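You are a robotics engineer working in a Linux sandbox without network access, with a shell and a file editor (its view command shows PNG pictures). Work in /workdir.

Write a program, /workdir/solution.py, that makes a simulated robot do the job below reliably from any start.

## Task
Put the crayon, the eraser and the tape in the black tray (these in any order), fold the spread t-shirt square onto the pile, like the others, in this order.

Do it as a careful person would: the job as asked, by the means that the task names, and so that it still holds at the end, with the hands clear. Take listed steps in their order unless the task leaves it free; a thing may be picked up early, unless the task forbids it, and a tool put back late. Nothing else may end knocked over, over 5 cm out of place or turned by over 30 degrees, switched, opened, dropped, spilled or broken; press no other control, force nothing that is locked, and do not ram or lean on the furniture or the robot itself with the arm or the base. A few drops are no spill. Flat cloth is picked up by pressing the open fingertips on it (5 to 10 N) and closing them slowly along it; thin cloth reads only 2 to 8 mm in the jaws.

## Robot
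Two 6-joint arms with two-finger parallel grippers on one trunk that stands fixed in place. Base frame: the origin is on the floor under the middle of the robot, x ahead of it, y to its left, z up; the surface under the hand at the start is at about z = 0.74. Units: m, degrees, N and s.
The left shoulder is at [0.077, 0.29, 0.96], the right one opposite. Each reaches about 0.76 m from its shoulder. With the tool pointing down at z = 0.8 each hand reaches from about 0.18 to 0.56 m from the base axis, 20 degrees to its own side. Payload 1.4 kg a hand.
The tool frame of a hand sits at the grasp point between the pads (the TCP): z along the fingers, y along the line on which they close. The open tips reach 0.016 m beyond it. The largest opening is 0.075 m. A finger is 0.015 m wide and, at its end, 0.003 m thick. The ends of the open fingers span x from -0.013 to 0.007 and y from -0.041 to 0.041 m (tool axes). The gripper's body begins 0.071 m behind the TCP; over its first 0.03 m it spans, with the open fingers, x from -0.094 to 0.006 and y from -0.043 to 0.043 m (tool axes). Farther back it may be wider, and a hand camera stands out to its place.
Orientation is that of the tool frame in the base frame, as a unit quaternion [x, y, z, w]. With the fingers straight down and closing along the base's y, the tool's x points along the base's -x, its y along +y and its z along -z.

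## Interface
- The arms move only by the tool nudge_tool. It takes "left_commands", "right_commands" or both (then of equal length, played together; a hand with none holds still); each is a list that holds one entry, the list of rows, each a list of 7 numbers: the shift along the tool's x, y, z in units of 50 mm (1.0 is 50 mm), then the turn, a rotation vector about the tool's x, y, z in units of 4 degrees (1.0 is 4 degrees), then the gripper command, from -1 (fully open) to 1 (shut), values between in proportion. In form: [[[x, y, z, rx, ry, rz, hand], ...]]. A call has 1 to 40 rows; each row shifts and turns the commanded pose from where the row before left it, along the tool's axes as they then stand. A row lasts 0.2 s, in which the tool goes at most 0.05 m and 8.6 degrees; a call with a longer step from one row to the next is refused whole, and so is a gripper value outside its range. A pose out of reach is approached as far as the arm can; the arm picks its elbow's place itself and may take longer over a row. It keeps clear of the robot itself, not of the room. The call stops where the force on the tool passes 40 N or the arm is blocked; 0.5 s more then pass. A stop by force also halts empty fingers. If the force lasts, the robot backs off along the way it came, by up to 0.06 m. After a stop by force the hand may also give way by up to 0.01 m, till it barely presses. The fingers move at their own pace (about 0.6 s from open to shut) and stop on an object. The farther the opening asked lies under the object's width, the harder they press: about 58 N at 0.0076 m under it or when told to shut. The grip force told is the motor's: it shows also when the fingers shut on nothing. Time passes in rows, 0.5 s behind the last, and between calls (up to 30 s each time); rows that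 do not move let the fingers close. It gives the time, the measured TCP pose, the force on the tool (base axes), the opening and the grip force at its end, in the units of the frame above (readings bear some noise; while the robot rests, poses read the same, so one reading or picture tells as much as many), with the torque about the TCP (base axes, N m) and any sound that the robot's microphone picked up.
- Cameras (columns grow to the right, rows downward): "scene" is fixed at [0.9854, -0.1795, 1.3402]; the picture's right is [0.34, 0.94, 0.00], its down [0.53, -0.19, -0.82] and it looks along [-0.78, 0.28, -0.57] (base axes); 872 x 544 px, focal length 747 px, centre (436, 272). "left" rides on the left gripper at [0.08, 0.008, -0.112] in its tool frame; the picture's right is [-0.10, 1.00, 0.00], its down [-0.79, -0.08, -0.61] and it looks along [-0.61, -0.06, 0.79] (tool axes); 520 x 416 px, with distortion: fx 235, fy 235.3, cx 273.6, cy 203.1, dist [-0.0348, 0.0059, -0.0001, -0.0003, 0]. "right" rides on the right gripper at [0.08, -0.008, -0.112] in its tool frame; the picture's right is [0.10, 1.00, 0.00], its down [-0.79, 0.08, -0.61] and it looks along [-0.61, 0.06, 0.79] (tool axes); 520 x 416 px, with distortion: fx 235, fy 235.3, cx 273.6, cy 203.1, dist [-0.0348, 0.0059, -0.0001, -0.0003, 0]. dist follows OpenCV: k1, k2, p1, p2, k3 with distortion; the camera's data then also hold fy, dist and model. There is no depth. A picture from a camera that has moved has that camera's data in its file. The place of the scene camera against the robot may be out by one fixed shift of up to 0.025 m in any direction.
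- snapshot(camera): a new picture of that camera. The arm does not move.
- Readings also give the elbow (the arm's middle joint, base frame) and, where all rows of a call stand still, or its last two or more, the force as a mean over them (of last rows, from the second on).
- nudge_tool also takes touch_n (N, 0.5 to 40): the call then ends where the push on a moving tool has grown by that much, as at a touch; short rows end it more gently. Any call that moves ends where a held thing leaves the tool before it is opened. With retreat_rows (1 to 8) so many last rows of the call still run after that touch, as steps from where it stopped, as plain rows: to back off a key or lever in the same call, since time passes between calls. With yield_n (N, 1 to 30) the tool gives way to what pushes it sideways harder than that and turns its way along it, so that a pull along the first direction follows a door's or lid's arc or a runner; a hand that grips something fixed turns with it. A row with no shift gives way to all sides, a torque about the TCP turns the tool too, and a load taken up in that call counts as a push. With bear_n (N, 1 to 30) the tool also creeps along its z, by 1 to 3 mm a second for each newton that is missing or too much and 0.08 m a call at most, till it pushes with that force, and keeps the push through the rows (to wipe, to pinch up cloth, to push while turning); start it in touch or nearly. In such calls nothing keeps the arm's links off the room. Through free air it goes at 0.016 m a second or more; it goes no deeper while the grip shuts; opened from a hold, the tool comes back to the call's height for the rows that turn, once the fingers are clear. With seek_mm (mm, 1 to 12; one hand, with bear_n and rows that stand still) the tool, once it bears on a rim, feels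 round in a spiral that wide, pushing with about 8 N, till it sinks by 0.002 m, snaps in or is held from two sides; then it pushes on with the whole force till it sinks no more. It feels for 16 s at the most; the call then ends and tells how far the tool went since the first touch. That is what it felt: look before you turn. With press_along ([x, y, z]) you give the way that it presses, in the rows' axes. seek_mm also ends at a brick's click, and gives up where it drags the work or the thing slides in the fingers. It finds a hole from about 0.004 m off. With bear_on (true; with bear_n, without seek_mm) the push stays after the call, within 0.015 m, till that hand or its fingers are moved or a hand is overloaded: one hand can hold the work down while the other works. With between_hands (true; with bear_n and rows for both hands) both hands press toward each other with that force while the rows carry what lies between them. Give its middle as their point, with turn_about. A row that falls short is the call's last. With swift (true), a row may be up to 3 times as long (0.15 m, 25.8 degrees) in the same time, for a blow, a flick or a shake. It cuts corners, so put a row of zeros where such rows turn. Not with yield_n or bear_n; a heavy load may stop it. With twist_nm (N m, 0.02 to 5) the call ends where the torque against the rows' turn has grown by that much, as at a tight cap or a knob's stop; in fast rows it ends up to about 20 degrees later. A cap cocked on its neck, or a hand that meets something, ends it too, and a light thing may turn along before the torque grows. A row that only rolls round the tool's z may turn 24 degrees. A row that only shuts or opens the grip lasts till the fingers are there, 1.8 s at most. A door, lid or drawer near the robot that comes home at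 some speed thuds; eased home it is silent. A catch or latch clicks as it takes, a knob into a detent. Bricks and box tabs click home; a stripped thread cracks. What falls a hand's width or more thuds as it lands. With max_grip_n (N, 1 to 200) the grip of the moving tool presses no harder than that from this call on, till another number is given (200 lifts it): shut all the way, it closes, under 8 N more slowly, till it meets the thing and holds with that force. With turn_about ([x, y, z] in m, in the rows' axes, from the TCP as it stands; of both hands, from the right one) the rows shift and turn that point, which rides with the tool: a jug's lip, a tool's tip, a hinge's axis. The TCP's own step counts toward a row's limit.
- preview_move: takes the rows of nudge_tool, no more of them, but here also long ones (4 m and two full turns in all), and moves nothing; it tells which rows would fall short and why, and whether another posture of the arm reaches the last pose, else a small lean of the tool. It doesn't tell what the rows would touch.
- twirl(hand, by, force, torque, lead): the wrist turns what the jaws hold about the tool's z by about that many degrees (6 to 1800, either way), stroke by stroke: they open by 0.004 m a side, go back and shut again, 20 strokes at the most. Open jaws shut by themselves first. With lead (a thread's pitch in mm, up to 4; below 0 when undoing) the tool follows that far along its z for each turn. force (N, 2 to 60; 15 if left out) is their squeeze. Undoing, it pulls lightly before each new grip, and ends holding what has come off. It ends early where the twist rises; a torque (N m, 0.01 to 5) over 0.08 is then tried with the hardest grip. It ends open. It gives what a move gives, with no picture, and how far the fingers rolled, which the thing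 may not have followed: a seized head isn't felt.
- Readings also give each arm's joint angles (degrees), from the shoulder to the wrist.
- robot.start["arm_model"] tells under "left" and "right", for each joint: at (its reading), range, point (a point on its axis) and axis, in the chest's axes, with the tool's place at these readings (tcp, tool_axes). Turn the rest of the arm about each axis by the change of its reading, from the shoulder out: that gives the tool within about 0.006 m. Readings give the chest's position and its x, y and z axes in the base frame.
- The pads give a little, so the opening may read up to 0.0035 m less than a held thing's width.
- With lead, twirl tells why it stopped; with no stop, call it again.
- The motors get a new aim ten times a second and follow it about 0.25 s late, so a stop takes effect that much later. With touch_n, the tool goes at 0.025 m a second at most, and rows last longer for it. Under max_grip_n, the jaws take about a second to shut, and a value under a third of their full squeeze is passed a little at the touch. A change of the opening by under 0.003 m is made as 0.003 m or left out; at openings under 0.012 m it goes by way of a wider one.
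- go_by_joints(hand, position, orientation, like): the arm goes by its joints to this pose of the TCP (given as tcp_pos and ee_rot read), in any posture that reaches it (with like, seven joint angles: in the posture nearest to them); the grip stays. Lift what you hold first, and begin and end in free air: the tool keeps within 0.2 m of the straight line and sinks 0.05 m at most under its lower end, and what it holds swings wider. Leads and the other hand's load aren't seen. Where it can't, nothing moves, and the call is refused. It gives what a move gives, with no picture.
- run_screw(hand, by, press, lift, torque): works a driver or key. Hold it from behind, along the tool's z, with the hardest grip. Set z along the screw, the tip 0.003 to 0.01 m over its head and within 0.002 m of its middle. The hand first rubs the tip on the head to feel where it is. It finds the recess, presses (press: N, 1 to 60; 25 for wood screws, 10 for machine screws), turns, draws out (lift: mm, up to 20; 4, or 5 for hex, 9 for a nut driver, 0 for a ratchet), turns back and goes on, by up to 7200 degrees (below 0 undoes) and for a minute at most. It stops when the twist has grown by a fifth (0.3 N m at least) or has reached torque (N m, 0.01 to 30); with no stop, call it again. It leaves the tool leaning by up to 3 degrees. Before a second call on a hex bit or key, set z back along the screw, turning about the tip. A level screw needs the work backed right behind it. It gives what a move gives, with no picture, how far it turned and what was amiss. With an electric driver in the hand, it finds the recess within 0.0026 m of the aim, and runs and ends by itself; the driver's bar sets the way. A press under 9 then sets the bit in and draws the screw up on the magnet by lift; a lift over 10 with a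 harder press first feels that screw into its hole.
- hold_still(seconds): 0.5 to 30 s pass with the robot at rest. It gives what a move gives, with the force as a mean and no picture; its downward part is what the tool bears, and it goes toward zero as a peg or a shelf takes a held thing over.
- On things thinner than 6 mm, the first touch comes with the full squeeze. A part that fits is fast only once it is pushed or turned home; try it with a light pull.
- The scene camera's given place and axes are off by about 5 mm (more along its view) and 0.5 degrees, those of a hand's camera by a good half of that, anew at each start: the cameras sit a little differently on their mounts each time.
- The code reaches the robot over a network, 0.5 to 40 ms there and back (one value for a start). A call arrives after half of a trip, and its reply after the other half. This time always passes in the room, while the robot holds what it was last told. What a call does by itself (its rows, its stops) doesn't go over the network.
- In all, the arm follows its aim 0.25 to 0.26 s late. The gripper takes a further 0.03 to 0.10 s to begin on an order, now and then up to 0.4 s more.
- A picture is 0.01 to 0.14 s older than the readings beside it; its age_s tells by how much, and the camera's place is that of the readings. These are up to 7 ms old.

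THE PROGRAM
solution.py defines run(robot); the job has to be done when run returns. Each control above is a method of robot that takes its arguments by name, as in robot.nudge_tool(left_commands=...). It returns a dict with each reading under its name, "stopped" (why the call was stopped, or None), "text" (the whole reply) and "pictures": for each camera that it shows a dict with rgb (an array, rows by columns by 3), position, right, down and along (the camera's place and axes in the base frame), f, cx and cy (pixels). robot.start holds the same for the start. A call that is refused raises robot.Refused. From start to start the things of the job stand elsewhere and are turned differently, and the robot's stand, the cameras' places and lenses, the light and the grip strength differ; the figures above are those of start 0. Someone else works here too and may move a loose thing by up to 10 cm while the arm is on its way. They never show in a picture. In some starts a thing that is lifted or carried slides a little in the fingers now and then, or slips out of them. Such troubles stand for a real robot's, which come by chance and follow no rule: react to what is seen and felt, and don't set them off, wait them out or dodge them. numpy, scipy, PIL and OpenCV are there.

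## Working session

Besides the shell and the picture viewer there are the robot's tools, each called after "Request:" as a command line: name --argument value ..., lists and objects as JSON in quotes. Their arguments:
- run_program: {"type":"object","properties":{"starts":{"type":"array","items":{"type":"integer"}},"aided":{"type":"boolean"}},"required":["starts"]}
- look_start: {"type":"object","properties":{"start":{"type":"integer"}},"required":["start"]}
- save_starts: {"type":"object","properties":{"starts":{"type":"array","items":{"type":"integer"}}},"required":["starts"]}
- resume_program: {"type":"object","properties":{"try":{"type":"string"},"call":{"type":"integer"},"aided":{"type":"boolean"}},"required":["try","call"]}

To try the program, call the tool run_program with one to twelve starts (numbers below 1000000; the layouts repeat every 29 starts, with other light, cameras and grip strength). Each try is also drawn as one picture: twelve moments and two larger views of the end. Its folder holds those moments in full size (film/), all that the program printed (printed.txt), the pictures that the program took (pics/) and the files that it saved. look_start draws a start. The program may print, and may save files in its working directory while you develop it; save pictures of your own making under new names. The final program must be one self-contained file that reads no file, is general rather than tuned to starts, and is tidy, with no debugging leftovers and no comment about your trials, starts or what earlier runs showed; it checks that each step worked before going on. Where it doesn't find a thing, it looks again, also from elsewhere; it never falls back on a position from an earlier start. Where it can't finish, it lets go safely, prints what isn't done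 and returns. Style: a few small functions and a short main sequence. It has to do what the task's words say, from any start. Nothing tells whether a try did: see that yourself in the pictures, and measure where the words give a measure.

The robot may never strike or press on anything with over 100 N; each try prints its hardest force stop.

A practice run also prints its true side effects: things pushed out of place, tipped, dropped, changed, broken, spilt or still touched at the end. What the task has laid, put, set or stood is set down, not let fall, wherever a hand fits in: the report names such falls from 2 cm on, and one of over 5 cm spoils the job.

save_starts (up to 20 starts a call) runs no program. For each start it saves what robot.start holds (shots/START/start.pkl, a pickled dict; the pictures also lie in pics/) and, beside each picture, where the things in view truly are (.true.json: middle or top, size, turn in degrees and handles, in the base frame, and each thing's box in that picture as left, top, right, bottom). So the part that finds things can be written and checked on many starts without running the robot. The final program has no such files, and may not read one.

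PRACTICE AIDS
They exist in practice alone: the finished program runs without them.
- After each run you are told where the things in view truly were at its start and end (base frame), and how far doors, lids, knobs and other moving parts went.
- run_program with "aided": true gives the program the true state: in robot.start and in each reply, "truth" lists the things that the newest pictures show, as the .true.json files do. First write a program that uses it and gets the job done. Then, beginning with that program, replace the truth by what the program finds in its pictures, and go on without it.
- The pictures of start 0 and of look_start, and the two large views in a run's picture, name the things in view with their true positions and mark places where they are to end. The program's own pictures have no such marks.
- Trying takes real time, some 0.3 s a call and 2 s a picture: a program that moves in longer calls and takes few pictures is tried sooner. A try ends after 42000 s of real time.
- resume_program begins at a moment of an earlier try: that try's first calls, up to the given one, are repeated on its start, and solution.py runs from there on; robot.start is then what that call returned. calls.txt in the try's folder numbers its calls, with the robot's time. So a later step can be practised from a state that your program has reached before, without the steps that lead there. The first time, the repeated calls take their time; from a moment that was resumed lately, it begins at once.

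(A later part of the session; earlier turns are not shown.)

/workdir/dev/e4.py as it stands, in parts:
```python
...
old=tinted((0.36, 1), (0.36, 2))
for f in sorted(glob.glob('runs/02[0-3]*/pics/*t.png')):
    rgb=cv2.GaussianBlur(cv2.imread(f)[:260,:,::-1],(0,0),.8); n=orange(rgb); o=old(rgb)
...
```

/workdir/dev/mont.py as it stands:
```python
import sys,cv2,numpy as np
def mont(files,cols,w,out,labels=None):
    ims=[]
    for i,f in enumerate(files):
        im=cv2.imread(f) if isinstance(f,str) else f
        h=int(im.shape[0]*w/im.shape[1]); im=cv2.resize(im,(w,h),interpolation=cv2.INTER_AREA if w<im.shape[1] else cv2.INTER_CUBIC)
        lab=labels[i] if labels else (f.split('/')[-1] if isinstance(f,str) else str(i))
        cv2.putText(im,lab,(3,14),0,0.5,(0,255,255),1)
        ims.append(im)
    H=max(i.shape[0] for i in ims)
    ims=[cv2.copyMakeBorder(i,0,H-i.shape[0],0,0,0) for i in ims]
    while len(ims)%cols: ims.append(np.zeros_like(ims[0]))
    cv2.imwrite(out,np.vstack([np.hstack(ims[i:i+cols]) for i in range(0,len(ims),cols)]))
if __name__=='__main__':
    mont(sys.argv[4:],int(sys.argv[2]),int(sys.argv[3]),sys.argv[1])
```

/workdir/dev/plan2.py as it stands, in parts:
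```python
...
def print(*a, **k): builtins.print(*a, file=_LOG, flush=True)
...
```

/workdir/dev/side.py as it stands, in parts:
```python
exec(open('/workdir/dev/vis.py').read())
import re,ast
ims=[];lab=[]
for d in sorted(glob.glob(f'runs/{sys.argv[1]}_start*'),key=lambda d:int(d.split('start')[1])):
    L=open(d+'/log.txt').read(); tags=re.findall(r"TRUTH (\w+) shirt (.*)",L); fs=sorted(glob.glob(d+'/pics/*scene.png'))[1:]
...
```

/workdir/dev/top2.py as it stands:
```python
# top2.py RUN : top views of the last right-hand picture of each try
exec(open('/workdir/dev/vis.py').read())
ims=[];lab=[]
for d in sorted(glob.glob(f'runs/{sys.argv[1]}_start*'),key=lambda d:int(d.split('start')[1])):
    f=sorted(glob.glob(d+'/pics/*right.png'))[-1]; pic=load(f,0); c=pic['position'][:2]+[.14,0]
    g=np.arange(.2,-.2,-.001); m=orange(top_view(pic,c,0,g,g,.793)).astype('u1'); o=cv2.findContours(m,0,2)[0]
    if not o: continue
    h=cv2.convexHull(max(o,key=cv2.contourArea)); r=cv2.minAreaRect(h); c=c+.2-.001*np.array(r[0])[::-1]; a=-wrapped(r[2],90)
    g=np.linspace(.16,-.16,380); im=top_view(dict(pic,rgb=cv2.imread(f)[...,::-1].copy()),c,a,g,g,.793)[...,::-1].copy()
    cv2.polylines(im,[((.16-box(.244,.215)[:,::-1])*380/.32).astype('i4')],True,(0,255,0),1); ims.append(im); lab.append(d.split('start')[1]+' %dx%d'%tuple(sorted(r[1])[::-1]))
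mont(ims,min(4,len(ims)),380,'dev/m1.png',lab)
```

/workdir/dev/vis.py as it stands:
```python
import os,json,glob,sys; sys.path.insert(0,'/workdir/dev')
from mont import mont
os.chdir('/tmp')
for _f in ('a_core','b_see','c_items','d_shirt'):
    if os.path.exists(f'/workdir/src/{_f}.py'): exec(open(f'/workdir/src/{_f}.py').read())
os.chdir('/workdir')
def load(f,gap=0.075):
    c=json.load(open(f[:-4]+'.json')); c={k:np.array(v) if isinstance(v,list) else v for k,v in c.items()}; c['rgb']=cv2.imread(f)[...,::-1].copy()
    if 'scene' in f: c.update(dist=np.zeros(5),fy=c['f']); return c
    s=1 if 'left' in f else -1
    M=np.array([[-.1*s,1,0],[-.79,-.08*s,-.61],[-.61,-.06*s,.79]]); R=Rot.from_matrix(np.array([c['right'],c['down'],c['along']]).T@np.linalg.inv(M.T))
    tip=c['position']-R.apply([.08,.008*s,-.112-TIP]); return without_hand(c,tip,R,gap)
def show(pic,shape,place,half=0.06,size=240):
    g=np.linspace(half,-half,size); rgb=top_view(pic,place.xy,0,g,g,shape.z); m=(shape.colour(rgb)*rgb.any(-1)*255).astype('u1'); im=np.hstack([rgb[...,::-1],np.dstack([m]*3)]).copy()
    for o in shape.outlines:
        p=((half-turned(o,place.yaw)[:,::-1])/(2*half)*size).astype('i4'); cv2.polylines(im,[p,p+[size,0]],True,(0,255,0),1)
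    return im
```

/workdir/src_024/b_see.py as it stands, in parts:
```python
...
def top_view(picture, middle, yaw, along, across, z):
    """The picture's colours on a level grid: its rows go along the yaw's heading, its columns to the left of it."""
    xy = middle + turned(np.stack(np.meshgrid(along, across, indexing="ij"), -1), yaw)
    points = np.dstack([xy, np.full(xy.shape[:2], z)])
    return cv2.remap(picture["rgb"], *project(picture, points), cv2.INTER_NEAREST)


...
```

Request:
run_program --starts '[128,129,130,131,132,133,134,135,136,137,138,139]'

```text
start 128: the program ran to its end; ended at 223 s after 158 calls; force stops 0; side effects: none; picture: runs/025_start128/film.png
truly, at the start (base frame, m): crayon middle [0.376, -0.001, 0.748], turned -108.0 degrees; black tray top [0.54, 0.136, 0.744], turned -105.0 degrees; eraser middle [0.307, -0.046, 0.748], turned 179.0 degrees; tape middle [0.448, -0.011, 0.749], turned -74.0 degrees; orange t-shirt middle [0.504, -0.27, 0.742], its own corners (two of the hem, then the upper outer ends) [[0.244, -0.088, 0.742], [0.244, -0.452, 0.743], [0.631, -0.545, 0.743], [0.631, 0.004, 0.743]], the middle of its top edge [0.728, -0.27, 0.742], 100% lying open; tray middle [0.54, 0.136, 0.754], turned -105.0 degrees
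truly, at the end (base frame, m): crayon middle [0.565, 0.106, 0.752], turned -12.0 degrees; black tray top [0.539, 0.134, 0.744], turned -105.0 degrees; eraser middle [0.577, 0.139, 0.752], turned 168.0 degrees; tape middle [0.509, 0.145, 0.753], turned -38.0 degrees; orange t-shirt middle [0.365, -0.584, 0.798], its own corners (two of the hem, then the upper outer ends) [[0.488, -0.556, 0.789], [0.424, -0.654, 0.786], [0.404, -0.613, 0.789], [0.428, -0.636, 0.795]], the middle of its top edge [0.489, -0.622, 0.783], 27% lying open; folded orange t-shirt middle [0.379, -0.586, 0.771], turned -103.0 degrees; folded orange t-shirt middle [0.375, -0.595, 0.75], turned -103.0 degrees; tray middle [0.539, 0.134, 0.754], turned -105.0 degrees

start 129: the program ran to its end; ended at 223 s after 161 calls; force stops 0; side effects: none; picture: runs/025_start129/film.png
truly, at the start (base frame, m): crayon middle [0.272, 0.054, 0.748], turned 82.0 degrees; black tray top [0.558, 0.191, 0.744], turned -87.0 degrees; eraser middle [0.425, 0.008, 0.748], turned -110.0 degrees; tape middle [0.441, 0.077, 0.749], turned -89.0 degrees; orange t-shirt middle [0.454, -0.22, 0.742], its own corners (two of the hem, then the upper outer ends) [[0.194, -0.038, 0.742], [0.194, -0.402, 0.743], [0.581, -0.495, 0.743], [0.581, 0.054, 0.743]], the middle of its top edge [0.678, -0.22, 0.742], 100% lying open; tray middle [0.558, 0.191, 0.754], turned -87.0 degrees
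truly, at the end (base frame, m): crayon middle [0.585, 0.169, 0.752], turned -178.0 degrees; black tray top [0.558, 0.191, 0.744], turned -87.0 degrees; eraser middle [0.593, 0.209, 0.752], turned 3.0 degrees; tape middle [0.525, 0.186, 0.753], turned -63.0 degrees; orange t-shirt middle [0.311, -0.52, 0.796], its own corners (two of the hem, then the upper outer ends) [[0.423, -0.466, 0.787], [0.391, -0.604, 0.786], [0.345, -0.544, 0.786], [0.387, -0.549, 0.79]], the middle of its top edge [0.439, -0.531, 0.783], 28% lying open; folded orange t-shirt middle [0.331, -0.53, 0.771], turned -98.0 degrees; folded orange t-shirt middle [0.33, -0.537, 0.75], turned -100.0 degrees; tray middle [0.558, 0.191, 0.754], turned -87.0 degrees

start 130: the program ran to its end; ended at 230 s after 161 calls; force stops 0; side effects: none; picture: runs/025_start130/film.png
truly, at the start (base frame, m): crayon middle [0.32, 0.197, 0.748], turned -114.0 degrees; black tray top [0.581, 0.304, 0.744], turned -93.0 degrees; eraser middle [0.433, 0.162, 0.748], turned -102.0 degrees; tape middle [0.493, 0.16, 0.749], turned -88.0 degrees; orange t-shirt middle [0.504, -0.12, 0.742], its own corners (two of the hem, then the upper outer ends) [[0.244, 0.062, 0.742], [0.244, -0.302, 0.743], [0.631, -0.395, 0.743], [0.631, 0.154, 0.743]], the middle of its top edge [0.728, -0.12, 0.742], 100% lying open; folded orange t-shirt middle [0.382, -0.436, 0.771], turned -89.0 degrees; folded orange t-shirt middle [0.379, -0.433, 0.75], turned -91.0 degrees; tray middle [0.581, 0.304, 0.754], turned -93.0 degrees
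truly, at the end (base frame, m): crayon middle [0.61, 0.286, 0.752], turned 179.0 degrees; black tray top [0.581, 0.304, 0.744], turned -93.0 degrees; eraser middle [0.621, 0.321, 0.752], turned 179.0 degrees; tape middle [0.546, 0.316, 0.753], turned -76.0 degrees; orange t-shirt middle [0.359, -0.427, 0.797], its own corners (two of the hem, then the upper outer ends) [[0.471, -0.396, 0.789], [0.447, -0.461, 0.788], [0.418, -0.42, 0.792], [0.407, -0.476, 0.813]], the middle of its top edge [0.481, -0.424, 0.783], 26% lying open; folded orange t-shirt middle [0.38, -0.43, 0.771], turned -92.0 degrees; folded orange t-shirt middle [0.376, -0.433, 0.75], turned -92.0 degrees; tray middle [0.581, 0.304, 0.754], turned -93.0 degrees

start 131: the program ran to its end; ended at 234 s after 162 calls; force stops 0; side effects: none; picture: runs/025_start131/film.png
truly, at the start (base frame, m): crayon middle [0.328, 0.24, 0.748], turned 160.0 degrees; black tray top [0.511, 0.328, 0.744], turned -69.0 degrees; eraser middle [0.334, 0.153, 0.748], turned -112.0 degrees; tape middle [0.432, 0.185, 0.749], turned -102.0 degrees; orange t-shirt middle [0.454, -0.07, 0.742], its own corners (two of the hem, then the upper outer ends) [[0.194, 0.112, 0.742], [0.194, -0.252, 0.743], [0.581, -0.345, 0.743], [0.581, 0.204, 0.743]], the middle of its top edge [0.678, -0.07, 0.742], 100% lying open; tray middle [0.511, 0.328, 0.754], turned -69.0 degrees; folded orange t-shirt middle [0.332, -0.386, 0.771], turned -89.0 degrees; folded orange t-shirt middle [0.329, -0.383, 0.75], turned -91.0 degrees
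truly, at the end (base frame, m): crayon middle [0.548, 0.315, 0.752], turned -158.0 degrees; black tray top [0.511, 0.328, 0.744], turned -69.0 degrees; eraser middle [0.536, 0.354, 0.752], turned 22.0 degrees; tape middle [0.474, 0.323, 0.753], turned -63.0 degrees; orange t-shirt middle [0.326, -0.401, 0.795], its own corners (two of the hem, then the upper outer ends) [[0.429, -0.34, 0.783], [0.411, -0.457, 0.8], [0.407, -0.436, 0.796], [0.407, -0.432, 0.798]], the middle of its top edge [0.454, -0.397, 0.781], 29% lying open; folded orange t-shirt middle [0.332, -0.395, 0.771], turned -92.0 degrees; folded orange t-shirt middle [0.329, -0.399, 0.75], turned -93.0 degrees; tray middle [0.511, 0.328, 0.754], turned -69.0 degrees

start 132: the program ran to its end; ended at 239 s after 176 calls; force stops 0; side effects: none; picture: runs/025_start132/film.png
truly, at the start (base frame, m): crayon middle [0.29, 0.028, 0.748], turned 165.0 degrees; black tray top [0.58, 0.157, 0.744], turned -115.0 degrees; eraser middle [0.32, 0.114, 0.748], turned -61.0 degrees; tape middle [0.436, -0.004, 0.749], turned -85.0 degrees; orange t-shirt middle [0.504, -0.22, 0.742], its own corners (two of the hem, then the upper outer ends) [[0.244, -0.038, 0.742], [0.244, -0.402, 0.743], [0.631, -0.495, 0.743], [0.631, 0.054, 0.743]], the middle of its top edge [0.728, -0.22, 0.742], 100% lying open; tray middle [0.58, 0.157, 0.754], turned -115.0 degrees; folded orange t-shirt middle [0.382, -0.536, 0.771], turned -89.0 degrees; folded orange t-shirt middle [0.379, -0.533, 0.75], turned -91.0 degrees
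truly, at the end (base frame, m): crayon middle [0.607, 0.13, 0.752], turned 157.0 degrees; black tray top [0.583, 0.156, 0.744], turned -115.0 degrees; eraser middle [0.618, 0.164, 0.752], turned -21.0 degrees; tape middle [0.558, 0.179, 0.753], turned -41.0 degrees; orange t-shirt middle [0.377, -0.524, 0.798], its own corners (two of the hem, then the upper outer ends) [[0.489, -0.492, 0.783], [0.465, -0.558, 0.79], [0.434, -0.505, 0.793], [0.446, -0.588, 0.804]], the middle of its top edge [0.499, -0.546, 0.783], 26% lying open; folded orange t-shirt middle [0.389, -0.531, 0.771], turned -93.0 degrees; folded orange t-shirt middle [0.386, -0.535, 0.75], turned -94.0 degrees; tray middle [0.583, 0.156, 0.754], turned -115.0 degrees

start 133: the program ran to its end; ended at 235 s after 170 calls; force stops 0; side effects: none; picture: runs/025_start133/film.png
truly, at the start (base frame, m): crayon middle [0.288, -0.001, 0.748], turned 164.0 degrees; black tray top [0.336, 0.199, 0.744], turned -64.0 degrees; eraser middle [0.357, 0.074, 0.748], turned -67.0 degrees; tape middle [0.431, 0.011, 0.749], turned -83.0 degrees; orange t-shirt middle [0.454, -0.22, 0.742], its own corners (two of the hem, then the upper outer ends) [[0.194, -0.038, 0.742], [0.194, -0.402, 0.743], [0.581, -0.495, 0.743], [0.581, 0.054, 0.743]], the middle of its top edge [0.678, -0.22, 0.742], 100% lying open; tray middle [0.336, 0.199, 0.754], turned -64.0 degrees; folded orange t-shirt middle [0.332, -0.536, 0.771], turned -89.0 degrees; folded orange t-shirt middle [0.329, -0.533, 0.75], turned -91.0 degrees
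truly, at the end (base frame, m): crayon middle [0.364, 0.185, 0.752], turned -156.0 degrees; black tray top [0.336, 0.199, 0.744], turned -64.0 degrees; eraser middle [0.356, 0.23, 0.752], turned 28.0 degrees; tape middle [0.294, 0.177, 0.753], turned -33.0 degrees; orange t-shirt middle [0.289, -0.54, 0.795], its own corners (two of the hem, then the upper outer ends) [[0.389, -0.491, 0.783], [0.365, -0.587, 0.787], [0.341, -0.517, 0.788], [0.369, -0.579, 0.792]], the middle of its top edge [0.413, -0.57, 0.783], 29% lying open; folded orange t-shirt middle [0.315, -0.545, 0.771], turned -105.0 degrees; tray middle [0.336, 0.199, 0.754], turned -64.0 degrees; folded orange t-shirt middle [0.31, -0.551, 0.75], turned -105.0 degrees
Not done: folding the t-shirt neatly onto the pile (it lies on the pile, but not square)

start 134: the program ran to its end; ended at 291 s after 228 calls; force stops 0; side effects: none; picture: runs/025_start134/film.png
truly, at the start (base frame, m): crayon middle [0.716, 0.148, 0.748], turned -14.0 degrees; black tray top [0.516, 0.253, 0.744], turned -113.0 degrees; eraser middle [0.419, 0.084, 0.748], turned -135.0 degrees; tape middle [0.527, 0.08, 0.749], turned -84.0 degrees; orange t-shirt middle [0.554, -0.17, 0.742], its own corners (two of the hem, then the upper outer ends) [[0.294, 0.012, 0.742], [0.294, -0.352, 0.743], [0.681, -0.445, 0.743], [0.681, 0.104, 0.743]], the middle of its top edge [0.778, -0.17, 0.742], 100% lying open; tray middle [0.516, 0.253, 0.754], turned -113.0 degrees; folded orange t-shirt middle [0.432, -0.486, 0.771], turned -89.0 degrees; folded orange t-shirt middle [0.429, -0.483, 0.75], turned -91.0 degrees
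truly, at the end (base frame, m): crayon middle [0.532, 0.235, 0.752], turned -22.0 degrees; black tray top [0.509, 0.264, 0.744], turned -115.0 degrees; eraser middle [0.554, 0.269, 0.752], turned 155.0 degrees; tape middle [0.486, 0.283, 0.753], turned -76.0 degrees; orange t-shirt middle [0.429, -0.487, 0.797], its own corners (two of the hem, then the upper outer ends) [[0.525, -0.468, 0.786], [0.515, -0.544, 0.786], [0.479, -0.438, 0.801], [0.517, -0.518, 0.787]], the middle of its top edge [0.557, -0.502, 0.781], 27% lying open; folded orange t-shirt middle [0.436, -0.489, 0.771], turned -93.0 degrees; folded orange t-shirt middle [0.432, -0.493, 0.75], turned -94.0 degrees; tray middle [0.509, 0.264, 0.754], turned -115.0 degrees

start 135: the program ran to its end; ended at 235 s after 171 calls; force stops 0; side effects: none; picture: runs/025_start135/film.png
truly, at the start (base frame, m): crayon middle [0.331, 0.155, 0.748], turned 166.0 degrees; black tray top [0.623, 0.246, 0.744], turned -93.0 degrees; eraser middle [0.417, 0.144, 0.748], turned -91.0 degrees; tape middle [0.485, 0.173, 0.749], turned -95.0 degrees; orange t-shirt middle [0.504, -0.12, 0.742], its own corners (two of the hem, then the upper outer ends) [[0.244, 0.062, 0.742], [0.244, -0.302, 0.743], [0.631, -0.394, 0.743], [0.631, 0.154, 0.743]], the middle of its top edge [0.728, -0.12, 0.742], 100% lying open; tray middle [0.623, 0.246, 0.754], turned -93.0 degrees; folded orange t-shirt middle [0.383, -0.436, 0.771], turned -89.0 degrees; folded orange t-shirt middle [0.38, -0.432, 0.75], turned -91.0 degrees
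truly, at the end (base frame, m): crayon middle [0.62, 0.235, 0.752], turned 175.0 degrees; black tray top [0.602, 0.255, 0.744], turned -94.0 degrees; eraser middle [0.634, 0.272, 0.752], turned -3.0 degrees; tape middle [0.565, 0.264, 0.753], turned -80.0 degrees; orange t-shirt middle [0.368, -0.437, 0.796], its own corners (two of the hem, then the upper outer ends) [[0.456, -0.394, 0.794], [0.468, -0.466, 0.786], [0.428, -0.433, 0.787], [0.441, -0.454, 0.804]], the middle of its top edge [0.498, -0.432, 0.783], 28% lying open; folded orange t-shirt middle [0.38, -0.436, 0.771], turned -86.0 degrees; folded orange t-shirt middle [0.383, -0.433, 0.75], turned -87.0 degrees; tray middle [0.602, 0.255, 0.754], turned -94.0 degrees

start 136: the program ran to its end; ended at 238 s after 175 calls; force stops 0; side effects: none; picture: runs/025_start136/film.png
truly, at the start (base frame, m): crayon middle [0.274, 0.14, 0.748], turned 82.0 degrees; black tray top [0.513, 0.259, 0.744], turned -111.0 degrees; eraser middle [0.347, 0.131, 0.748], turned -61.0 degrees; tape middle [0.259, 0.25, 0.749], turned 102.0 degrees; orange t-shirt middle [0.454, -0.12, 0.742], its own corners (two of the hem, then the upper outer ends) [[0.194, 0.062, 0.742], [0.194, -0.302, 0.743], [0.581, -0.395, 0.743], [0.581, 0.154, 0.743]], the middle of its top edge [0.678, -0.12, 0.742], 100% lying open; tray middle [0.513, 0.259, 0.754], turned -111.0 degrees
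truly, at the end (base frame, m): crayon middle [0.532, 0.236, 0.752], turned 159.0 degrees; black tray top [0.512, 0.259, 0.744], turned -111.0 degrees; eraser middle [0.552, 0.268, 0.752], turned -21.0 degrees; tape middle [0.481, 0.284, 0.753], turned 99.0 degrees; orange t-shirt middle [0.327, -0.425, 0.797], its own corners (two of the hem, then the upper outer ends) [[0.445, -0.341, 0.794], [0.399, -0.445, 0.786], [0.379, -0.401, 0.796], [0.396, -0.466, 0.798]], the middle of its top edge [0.454, -0.432, 0.783], 27% lying open; folded orange t-shirt middle [0.341, -0.423, 0.771], turned -91.0 degrees; folded orange t-shirt middle [0.338, -0.425, 0.75], turned -92.0 degrees; tray middle [0.512, 0.259, 0.754], turned -111.0 degrees

start 137: the program ran to its end; ended at 213 s after 155 calls; force stops 0; side effects: none; picture: runs/025_start137/film.png
truly, at the start (base frame, m): crayon middle [0.324, 0.064, 0.748], turned -131.0 degrees; black tray top [0.504, 0.219, 0.744], turned -83.0 degrees; eraser middle [0.409, 0.111, 0.748], turned -121.0 degrees; tape middle [0.485, 0.105, 0.749], turned -97.0 degrees; orange t-shirt middle [0.504, -0.17, 0.742], its own corners (two of the hem, then the upper outer ends) [[0.244, 0.012, 0.742], [0.244, -0.352, 0.743], [0.631, -0.445, 0.743], [0.631, 0.104, 0.743]], the middle of its top edge [0.728, -0.17, 0.742], 100% lying open; tray middle [0.504, 0.219, 0.754], turned -83.0 degrees; folded orange t-shirt middle [0.382, -0.486, 0.771], turned -89.0 degrees; folded orange t-shirt middle [0.379, -0.483, 0.75], turned -91.0 degrees
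truly, at the end (base frame, m): crayon middle [0.53, 0.199, 0.752], turned -171.0 degrees; black tray top [0.503, 0.219, 0.744], turned -83.0 degrees; eraser middle [0.536, 0.24, 0.752], turned -173.0 degrees; tape middle [0.459, 0.224, 0.753], turned -53.0 degrees; orange t-shirt middle [0.362, -0.471, 0.798], its own corners (two of the hem, then the upper outer ends) [[0.468, -0.423, 0.791], [0.453, -0.503, 0.786], [0.398, -0.474, 0.791], [0.425, -0.518, 0.81]], the middle of its top edge [0.486, -0.468, 0.783], 27% lying open; folded orange t-shirt middle [0.39, -0.477, 0.771], turned -93.0 degrees; folded orange t-shirt middle [0.386, -0.481, 0.75], turned -95.0 degrees; tray middle [0.503, 0.219, 0.754], turned -83.0 degrees

start 138: the program ran to its end; ended at 213 s after 157 calls; force stops 0; side effects: none; picture: runs/025_start138/film.png
truly, at the start (base frame, m): crayon middle [0.344, 0.019, 0.748], turned 147.0 degrees; black tray top [0.385, 0.151, 0.744], turned -99.0 degrees; eraser middle [0.454, 0.028, 0.748], turned -112.0 degrees; tape middle [0.486, -0.043, 0.749], turned -93.0 degrees; orange t-shirt middle [0.504, -0.27, 0.742], its own corners (two of the hem, then the upper outer ends) [[0.244, -0.088, 0.742], [0.244, -0.452, 0.743], [0.631, -0.545, 0.743], [0.631, 0.004, 0.743]], the middle of its top edge [0.728, -0.27, 0.742], 100% lying open; tray middle [0.385, 0.151, 0.754], turned -99.0 degrees; folded orange t-shirt middle [0.382, -0.586, 0.771], turned -89.0 degrees; folded orange t-shirt middle [0.379, -0.583, 0.75], turned -91.0 degrees
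truly, at the end (base frame, m): crayon middle [0.412, 0.119, 0.752], turned 173.0 degrees; black tray top [0.386, 0.147, 0.744], turned -98.0 degrees; eraser middle [0.426, 0.157, 0.752], turned -6.0 degrees; tape middle [0.348, 0.157, 0.753], turned -68.0 degrees; orange t-shirt middle [0.359, -0.577, 0.799], its own corners (two of the hem, then the upper outer ends) [[0.442, -0.565, 0.788], [0.431, -0.632, 0.785], [0.411, -0.548, 0.803], [0.422, -0.633, 0.811]], the middle of its top edge [0.484, -0.605, 0.783], 27% lying open; folded orange t-shirt middle [0.376, -0.578, 0.771], turned -97.0 degrees; tray middle [0.386, 0.147, 0.754], turned -98.0 degrees; folded orange t-shirt middle [0.376, -0.585, 0.75], turned -98.0 degrees

start 139: the program ran to its end; ended at 282 s after 209 calls; force stops 0; side effects: none; picture: runs/025_start139/film.png
truly, at the start (base frame, m): crayon middle [0.446, 0.103, 0.748], turned -91.0 degrees; black tray top [0.525, 0.223, 0.744], turned -95.0 degrees; eraser middle [0.275, 0.036, 0.748], turned 0.0 degrees; tape middle [0.391, 0.107, 0.749], turned -72.0 degrees; orange t-shirt middle [0.454, -0.17, 0.742], its own corners (two of the hem, then the upper outer ends) [[0.194, 0.012, 0.742], [0.194, -0.352, 0.743], [0.581, -0.445, 0.743], [0.581, 0.104, 0.743]], the middle of its top edge [0.678, -0.17, 0.742], 100% lying open; tray middle [0.525, 0.223, 0.754], turned -95.0 degrees; folded orange t-shirt middle [0.332, -0.486, 0.771], turned -89.0 degrees; folded orange t-shirt middle [0.329, -0.483, 0.75], turned -91.0 degrees
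truly, at the end (base frame, m): crayon middle [0.553, 0.205, 0.752], turned -4.0 degrees; black tray top [0.525, 0.223, 0.744], turned -95.0 degrees; eraser middle [0.561, 0.24, 0.752], turned -2.0 degrees; tape middle [0.485, 0.235, 0.753], turned -44.0 degrees; orange t-shirt middle [0.32, -0.495, 0.797], its own corners (two of the hem, then the upper outer ends) [[0.426, -0.445, 0.788], [0.406, -0.553, 0.785], [0.366, -0.47, 0.786], [0.381, -0.55, 0.811]], the middle of its top edge [0.45, -0.497, 0.783], 26% lying open; folded orange t-shirt middle [0.332, -0.488, 0.771], turned -89.0 degrees; folded orange t-shirt middle [0.331, -0.488, 0.75], turned -90.0 degrees; tray middle [0.525, 0.223, 0.754], turned -95.0 degrees
```

```bash
cd /workdir; cp solution.py dev/final_025.py; cp -r src src_025; python3 dev/top2.py 025
cat > dev/rel.py <<'E'
import numpy as np,sys
# start: shirt middle, own corners, neck, pile xy, pile yaw (copied from the replies)
D={
116:([.327,-.473],[[.428,-.394],[.413,-.518],[.395,-.461],[.412,-.479]],[.454,-.478],[.333,-.478],-88),
117:([.32,-.493],[[.427,-.427],[.422,-.527],[.372,-.49],[.389,-.522]],[.441,-.51],[.337,-.49],-95),
118:([.377,-.5],[[.457,-.462],[.467,-.536],[.419,-.487],[.456,-.517]],[.511,-.509],[.386,-.486],-87),
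119:([.38,-.395],[[.48,-.308],[.474,-.438],[.445,-.393],[.473,-.403]],[.501,-.405],[.378,-.396],-90),
120:([.383,-.439],[[.498,-.375],[.468,-.452],[.452,-.429],[.456,-.466]],[.499,-.457],[.39,-.439],-94),
122:([.332,-.482],[[.445,-.445],[.41,-.533],[.397,-.493],[.436,-.471]],[.454,-.508],[.333,-.485],-93),
123:([.306,-.537],[[.421,-.455],[.389,-.589],[.352,-.547],[.379,-.576]],[.423,-.567],[.308,-.547],-102),
124:([.431,-.479],[[.535,-.44],[.515,-.517],[.496,-.47],[.52,-.478]],[.555,-.487],[.439,-.482],-92),
125:([.428,-.53],[[.538,-.505],[.495,-.6],[.48,-.533],[.499,-.568]],[.558,-.525],[.44,-.534],-92),
126:([.423,-.497],[[.531,-.441],[.5,-.538],[.484,-.489],[.502,-.509]],[.55,-.491],[.423,-.49],-90),
127:([.313,-.416],[[.422,-.349],[.395,-.44],[.375,-.401],[.385,-.458]],[.435,-.431],[.335,-.429],-93),
128:([.365,-.584],[[.488,-.556],[.424,-.654],[.404,-.613],[.428,-.636]],[.489,-.622],[.379,-.586],-103),
129:([.311,-.52],[[.423,-.466],[.391,-.604],[.345,-.544],[.387,-.549]],[.439,-.531],[.331,-.53],-98),
130:([.359,-.427],[[.471,-.396],[.447,-.461],[.418,-.42],[.407,-.476]],[.481,-.424],[.38,-.43],-92),
131:([.326,-.401],[[.429,-.34],[.411,-.457],[.407,-.436],[.407,-.432]],[.454,-.397],[.332,-.395],-92),
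132:([.377,-.524],[[.489,-.492],[.465,-.558],[.434,-.505],[.446,-.588]],[.499,-.546],[.389,-.531],-93),
133:([.289,-.54],[[.389,-.491],[.365,-.587],[.341,-.517],[.369,-.579]],[.413,-.57],[.315,-.545],-105),
134:([.429,-.487],[[.525,-.468],[.515,-.544],[.479,-.438],[.517,-.518]],[.557,-.502],[.436,-.489],-93),
135:([.368,-.437],[[.456,-.394],[.468,-.466],[.428,-.433],[.441,-.454]],[.498,-.432],[.38,-.436],-86),
136:([.327,-.425],[[.445,-.341],[.399,-.445],[.379,-.401],[.396,-.466]],[.454,-.432],[.341,-.423],-91),
137:([.362,-.471],[[.468,-.423],[.453,-.503],[.398,-.474],[.425,-.518]],[.486,-.468],[.39,-.477],-93),
138:([.359,-.577],[[.442,-.565],[.431,-.632],[.411,-.548],[.422,-.633]],[.484,-.605],[.376,-.578],-97),
139:([.32,-.495],[[.426,-.445],[.406,-.553],[.366,-.47],[.381,-.55]],[.45,-.497],[.332,-.488],-89),
}
exec(open('/workdir/dev/more.py').read())
for lo,hi in eval(sys.argv[1]):
    R=[]
    for s,(m,o,n,p,y) in D.items():
        if not lo<=s<=hi: continue
        a=np.radians(y+90); M=np.array([[np.cos(a),-np.sin(a)],[np.sin(a),np.cos(a)]]); r=lambda q:((np.array(q)-p)@M*1000).round().astype(int)
        print(s,'pile x %.3f yaw %3d'%(p[0],y+90),'mid',r(m),'neck',r(n),'own',r(o).tolist()); R.append(np.r_[r(m),r(n),r(o).ravel()])
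    print('mean',np.mean(R,0).round(),'\nsd  ',np.std(R,0).round())
E
touch dev/more.py; python3 dev/rel.py '[(116,127),(128,139)]'
```

```text
116 pile x 0.333 yaw   2 mid [-6  5] neck [121  -4] own [[98, 81], [79, -43], [63, 15], [79, -4]]
117 pile x 0.337 yaw  -5 mid [-17  -4] neck [105 -11] own [[84, 71], [88, -29], [35, 3], [55, -27]]
118 pile x 0.386 yaw   3 mid [-10 -14] neck [124 -30] own [[72, 20], [78, -54], [33, -3], [68, -35]]
119 pile x 0.378 yaw   0 mid [2 1] neck [123  -9] own [[102, 88], [96, -42], [67, 3], [95, -7]]
120 pile x 0.390 yaw  -4 mid [-7  0] neck [110 -10] own [[103, 71], [79, -8], [61, 14], [68, -22]]
122 pile x 0.333 yaw  -3 mid [-1  3] neck [122 -17] own [[110, 46], [79, -44], [64, -5], [102, 19]]
123 pile x 0.308 yaw -12 mid [-4  9] neck [117   4] own [[91, 113], [88, -24], [43, 9], [75, -14]]
124 pile x 0.439 yaw  -2 mid [-8  3] neck [116  -1] own [[94, 45], [77, -32], [57, 14], [81, 7]]
125 pile x 0.440 yaw  -2 mid [-12   4] neck [118  13] own [[97, 32], [57, -64], [40, 2], [60, -32]]
126 pile x 0.423 yaw   0 mid [ 0 -7] neck [127  -1] own [[108, 49], [77, -48], [61, 1], [79, -19]]
127 pile x 0.335 yaw  -3 mid [-23  12] neck [100   3] own [[83, 84], [60, -8], [38, 30], [51, -26]]
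mean [ -8.   1. 117.  -6.  95.  64.  78. -36.  51.   8.  74. -15.] 
sd   [ 7.  7.  8. 11. 11. 26. 11. 17. 13. 10. 15. 16.]
128 pile x 0.379 yaw -13 mid [-14  -1] neck [115 -10] own [[99, 54], [59, -56], [30, -21], [59, -38]]
129 pile x 0.331 yaw  -8 mid [-21   7] neck [107  14] own [[82, 76], [70, -65], [16, -12], [58, -11]]
130 pile x 0.380 yaw  -2 mid [-21   2] neck [101  10] own [[90, 37], [68, -29], [38, 11], [29, -45]]
131 pile x 0.332 yaw  -2 mid [-6 -6] neck [122   2] own [[95, 58], [81, -59], [76, -38], [76, -34]]
132 pile x 0.389 yaw  -3 mid [-12   6] neck [111  -9] own [[98, 44], [77, -23], [44, 28], [60, -54]]
133 pile x 0.315 yaw -15 mid [-26  -2] neck [101   1] own [[58, 71], [59, -28], [18, 34], [61, -19]]
134 pile x 0.436 yaw  -3 mid [-7  2] neck [122  -7] own [[88, 26], [82, -51], [40, 53], [82, -25]]
135 pile x 0.380 yaw   4 mid [-12   0] neck [118  -4] own [[79, 37], [86, -36], [48, 0], [60, -22]]
136 pile x 0.341 yaw  -1 mid [-14  -2] neck [113  -7] own [[103, 84], [58, -21], [38, 23], [56, -42]]
137 pile x 0.390 yaw  -3 mid [-28   5] neck [95 14] own [[75, 58], [64, -23], [8, 3], [37, -39]]
138 pile x 0.376 yaw  -7 mid [-17  -1] neck [110 -14] own [[64, 21], [61, -47], [31, 34], [52, -49]]
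139 pile x 0.332 yaw   1 mid [-12  -7] neck [118 -11] own [[95, 41], [73, -66], [34, 17], [48, -63]]
mean [-16.   0. 111.  -2.  86.  51.  70. -42.  35.  11.  56. -37.] 
sd   [ 7.  4.  8.  9. 14. 19. 10. 16. 17. 25. 14. 15.]
```

View /workdir/dev/m1.png

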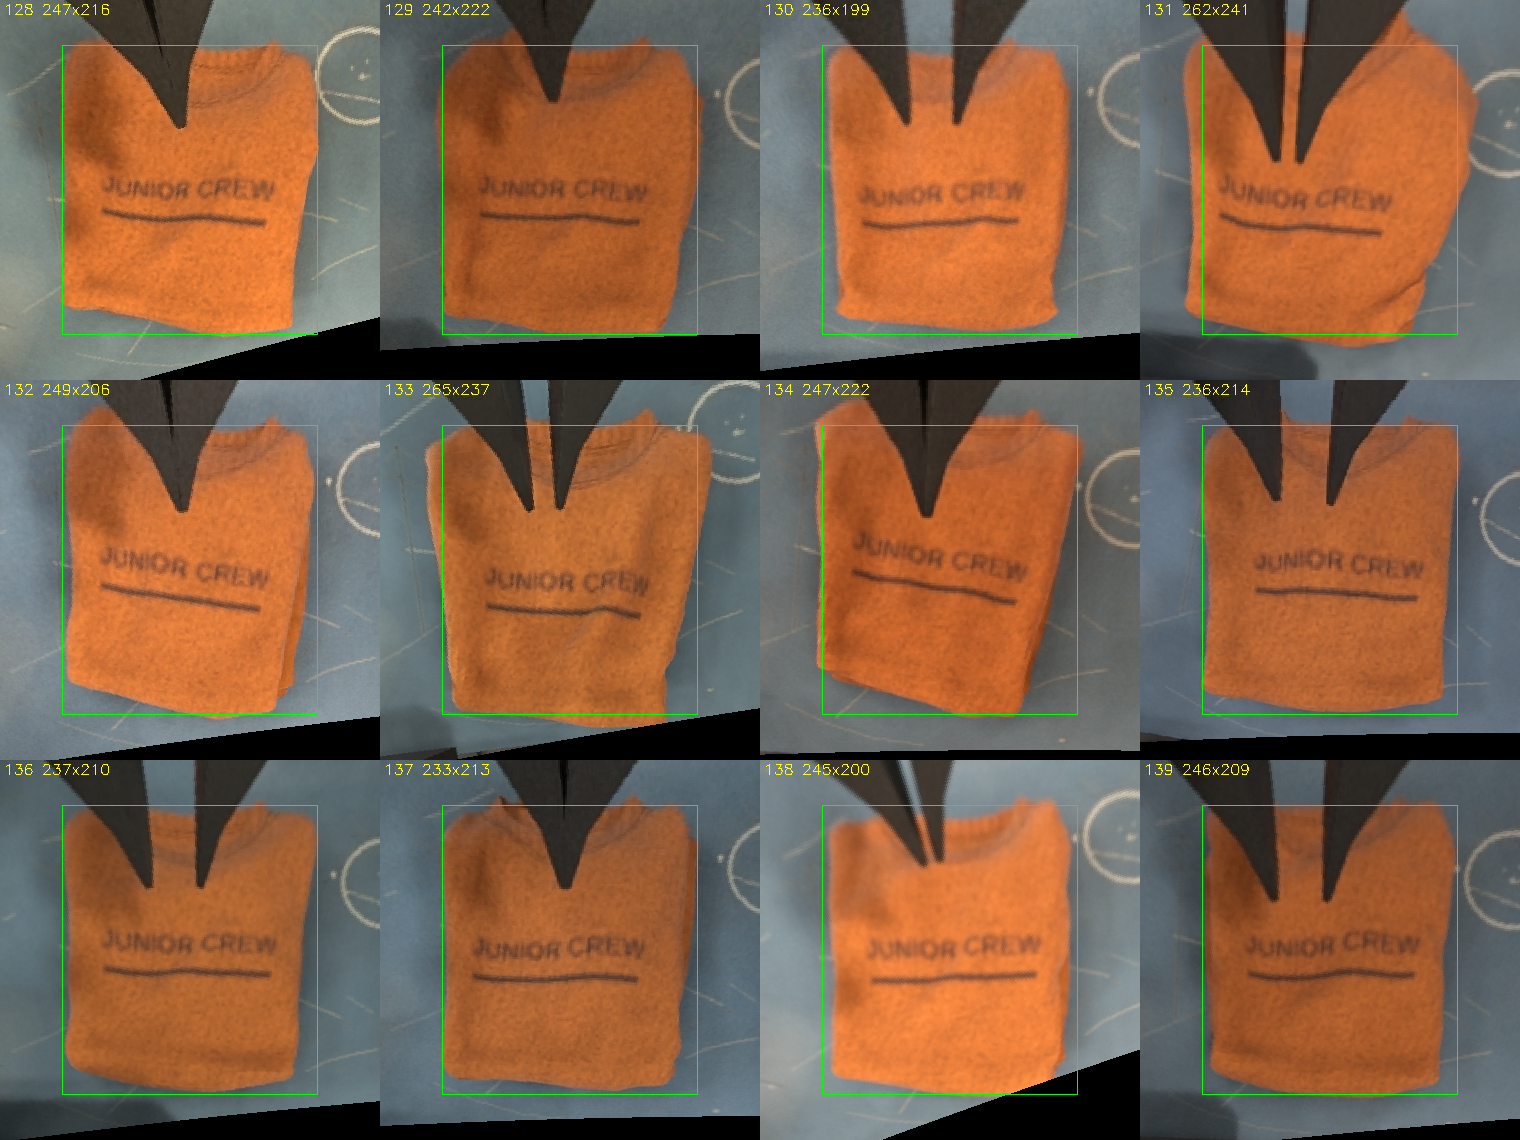

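```bash
cd /workdir; cat > dev/e8.py <<'E'
exec(open('/workdir/dev/vis.py').read())
# the two waist looks of each try, as top views; the strip's edges and the right hand's heights
ims=[]
for d in sorted(glob.glob(f'runs/{sys.argv[1]}_start*'),key=lambda d:int(d.split('start')[1])):
    fs=sorted(glob.glob(d+'/pics/*t.png')); i=max(k for k,f in enumerate(fs) if 'left' in f)
    L,R=load(fs[i]),load(fs[i+1]); c=np.array([(L['position'][0]+R['position'][0])/2,-.04])
    row=[]
    for p in (L,R): row.append(top_view(p,c,0,np.linspace(.3,-.25,330),np.linspace(.2,-.16,216),.75)[...,::-1])
    im=np.hstack(row).copy(); cv2.putText(im,d.split('start')[1],(5,20),0,.7,(0,255,255),2); ims.append(im)
ims+=[ims[0]*0]*(12-len(ims)); cv2.imwrite('dev/m1.png',np.vstack([np.hstack(ims[i:i+4]) for i in (0,4,8)]))
E
python3 dev/e8.py 025; ls runs/025_start131/film runs/025_start133/film; tail -60 runs/025_start131/calls.txt | tr '\n' ';'
```

```text
runs/025_start131/film:
00_0s.png
01_16s.png
02_37s.png
03_54s.png
04_71s.png
05_89s.png
06_101s.png
07_122s.png
08_147s.png
09_174s.png
10_209s.png
11_234s.png

runs/025_start133/film:
00_0s.png
01_17s.png
02_35s.png
03_51s.png
04_69s.png
05_85s.png
06_102s.png
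07_122s.png
08_148s.png
09_175s.png
10_207s.png
11_235s.png
103 119.1 s hold_still;104 119.1 s snapshot;105 122.0 s nudge_tool;106 124.4 s nudge_tool;107 127.4 s nudge_tool;108 129.9 s nudge_tool;109 133.1 s nudge_tool;110 134.0 s nudge_tool;111 135.1 s nudge_tool;112 136.4 s nudge_tool;113 139.6 s nudge_tool;114 140.6 s hold_still;115 140.6 s snapshot;116 143.5 s nudge_tool;117 144.6 s hold_still;118 144.6 s snapshot;119 146.0 s nudge_tool;120 147.0 s hold_still;121 147.0 s snapshot;122 152.3 s nudge_tool;123 153.4 s nudge_tool;124 155.9 s nudge_tool;125 157.0 s nudge_tool;126 159.1 s nudge_tool;127 162.6 s nudge_tool;128 165.3 s nudge_tool;129 166.3 s hold_still;130 166.4 s snapshot;131 167.6 s nudge_tool;132 168.6 s hold_still;133 168.6 s snapshot;134 172.3 s nudge_tool;135 173.3 s hold_still;136 173.3 s snapshot;137 174.3 s hold_still;138 174.4 s snapshot;139 175.9 s nudge_tool;140 179.2 s nudge_tool;141 180.7 s nudge_tool;142 183.8 s nudge_tool;143 186.6 s nudge_tool;144 188.9 s nudge_tool;145 192.7 s nudge_tool;146 193.4 s nudge_tool;147 199.0 s nudge_tool;148 200.1 s nudge_tool;149 203.0 s nudge_tool;150 207.9 s nudge_tool;151 209.4 s nudge_tool;152 211.9 s nudge_tool;153 212.9 s nudge_tool;154 215.2 s nudge_tool;155 219.2 s nudge_tool;156 220.3 s nudge_tool;157 221.3 s hold_still;158 221.3 s snapshot;159 229.5 s nudge_tool;160 230.4 s nudge_tool;161 231.6 s nudge_tool;162 233.7 s nudge_tool;
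```

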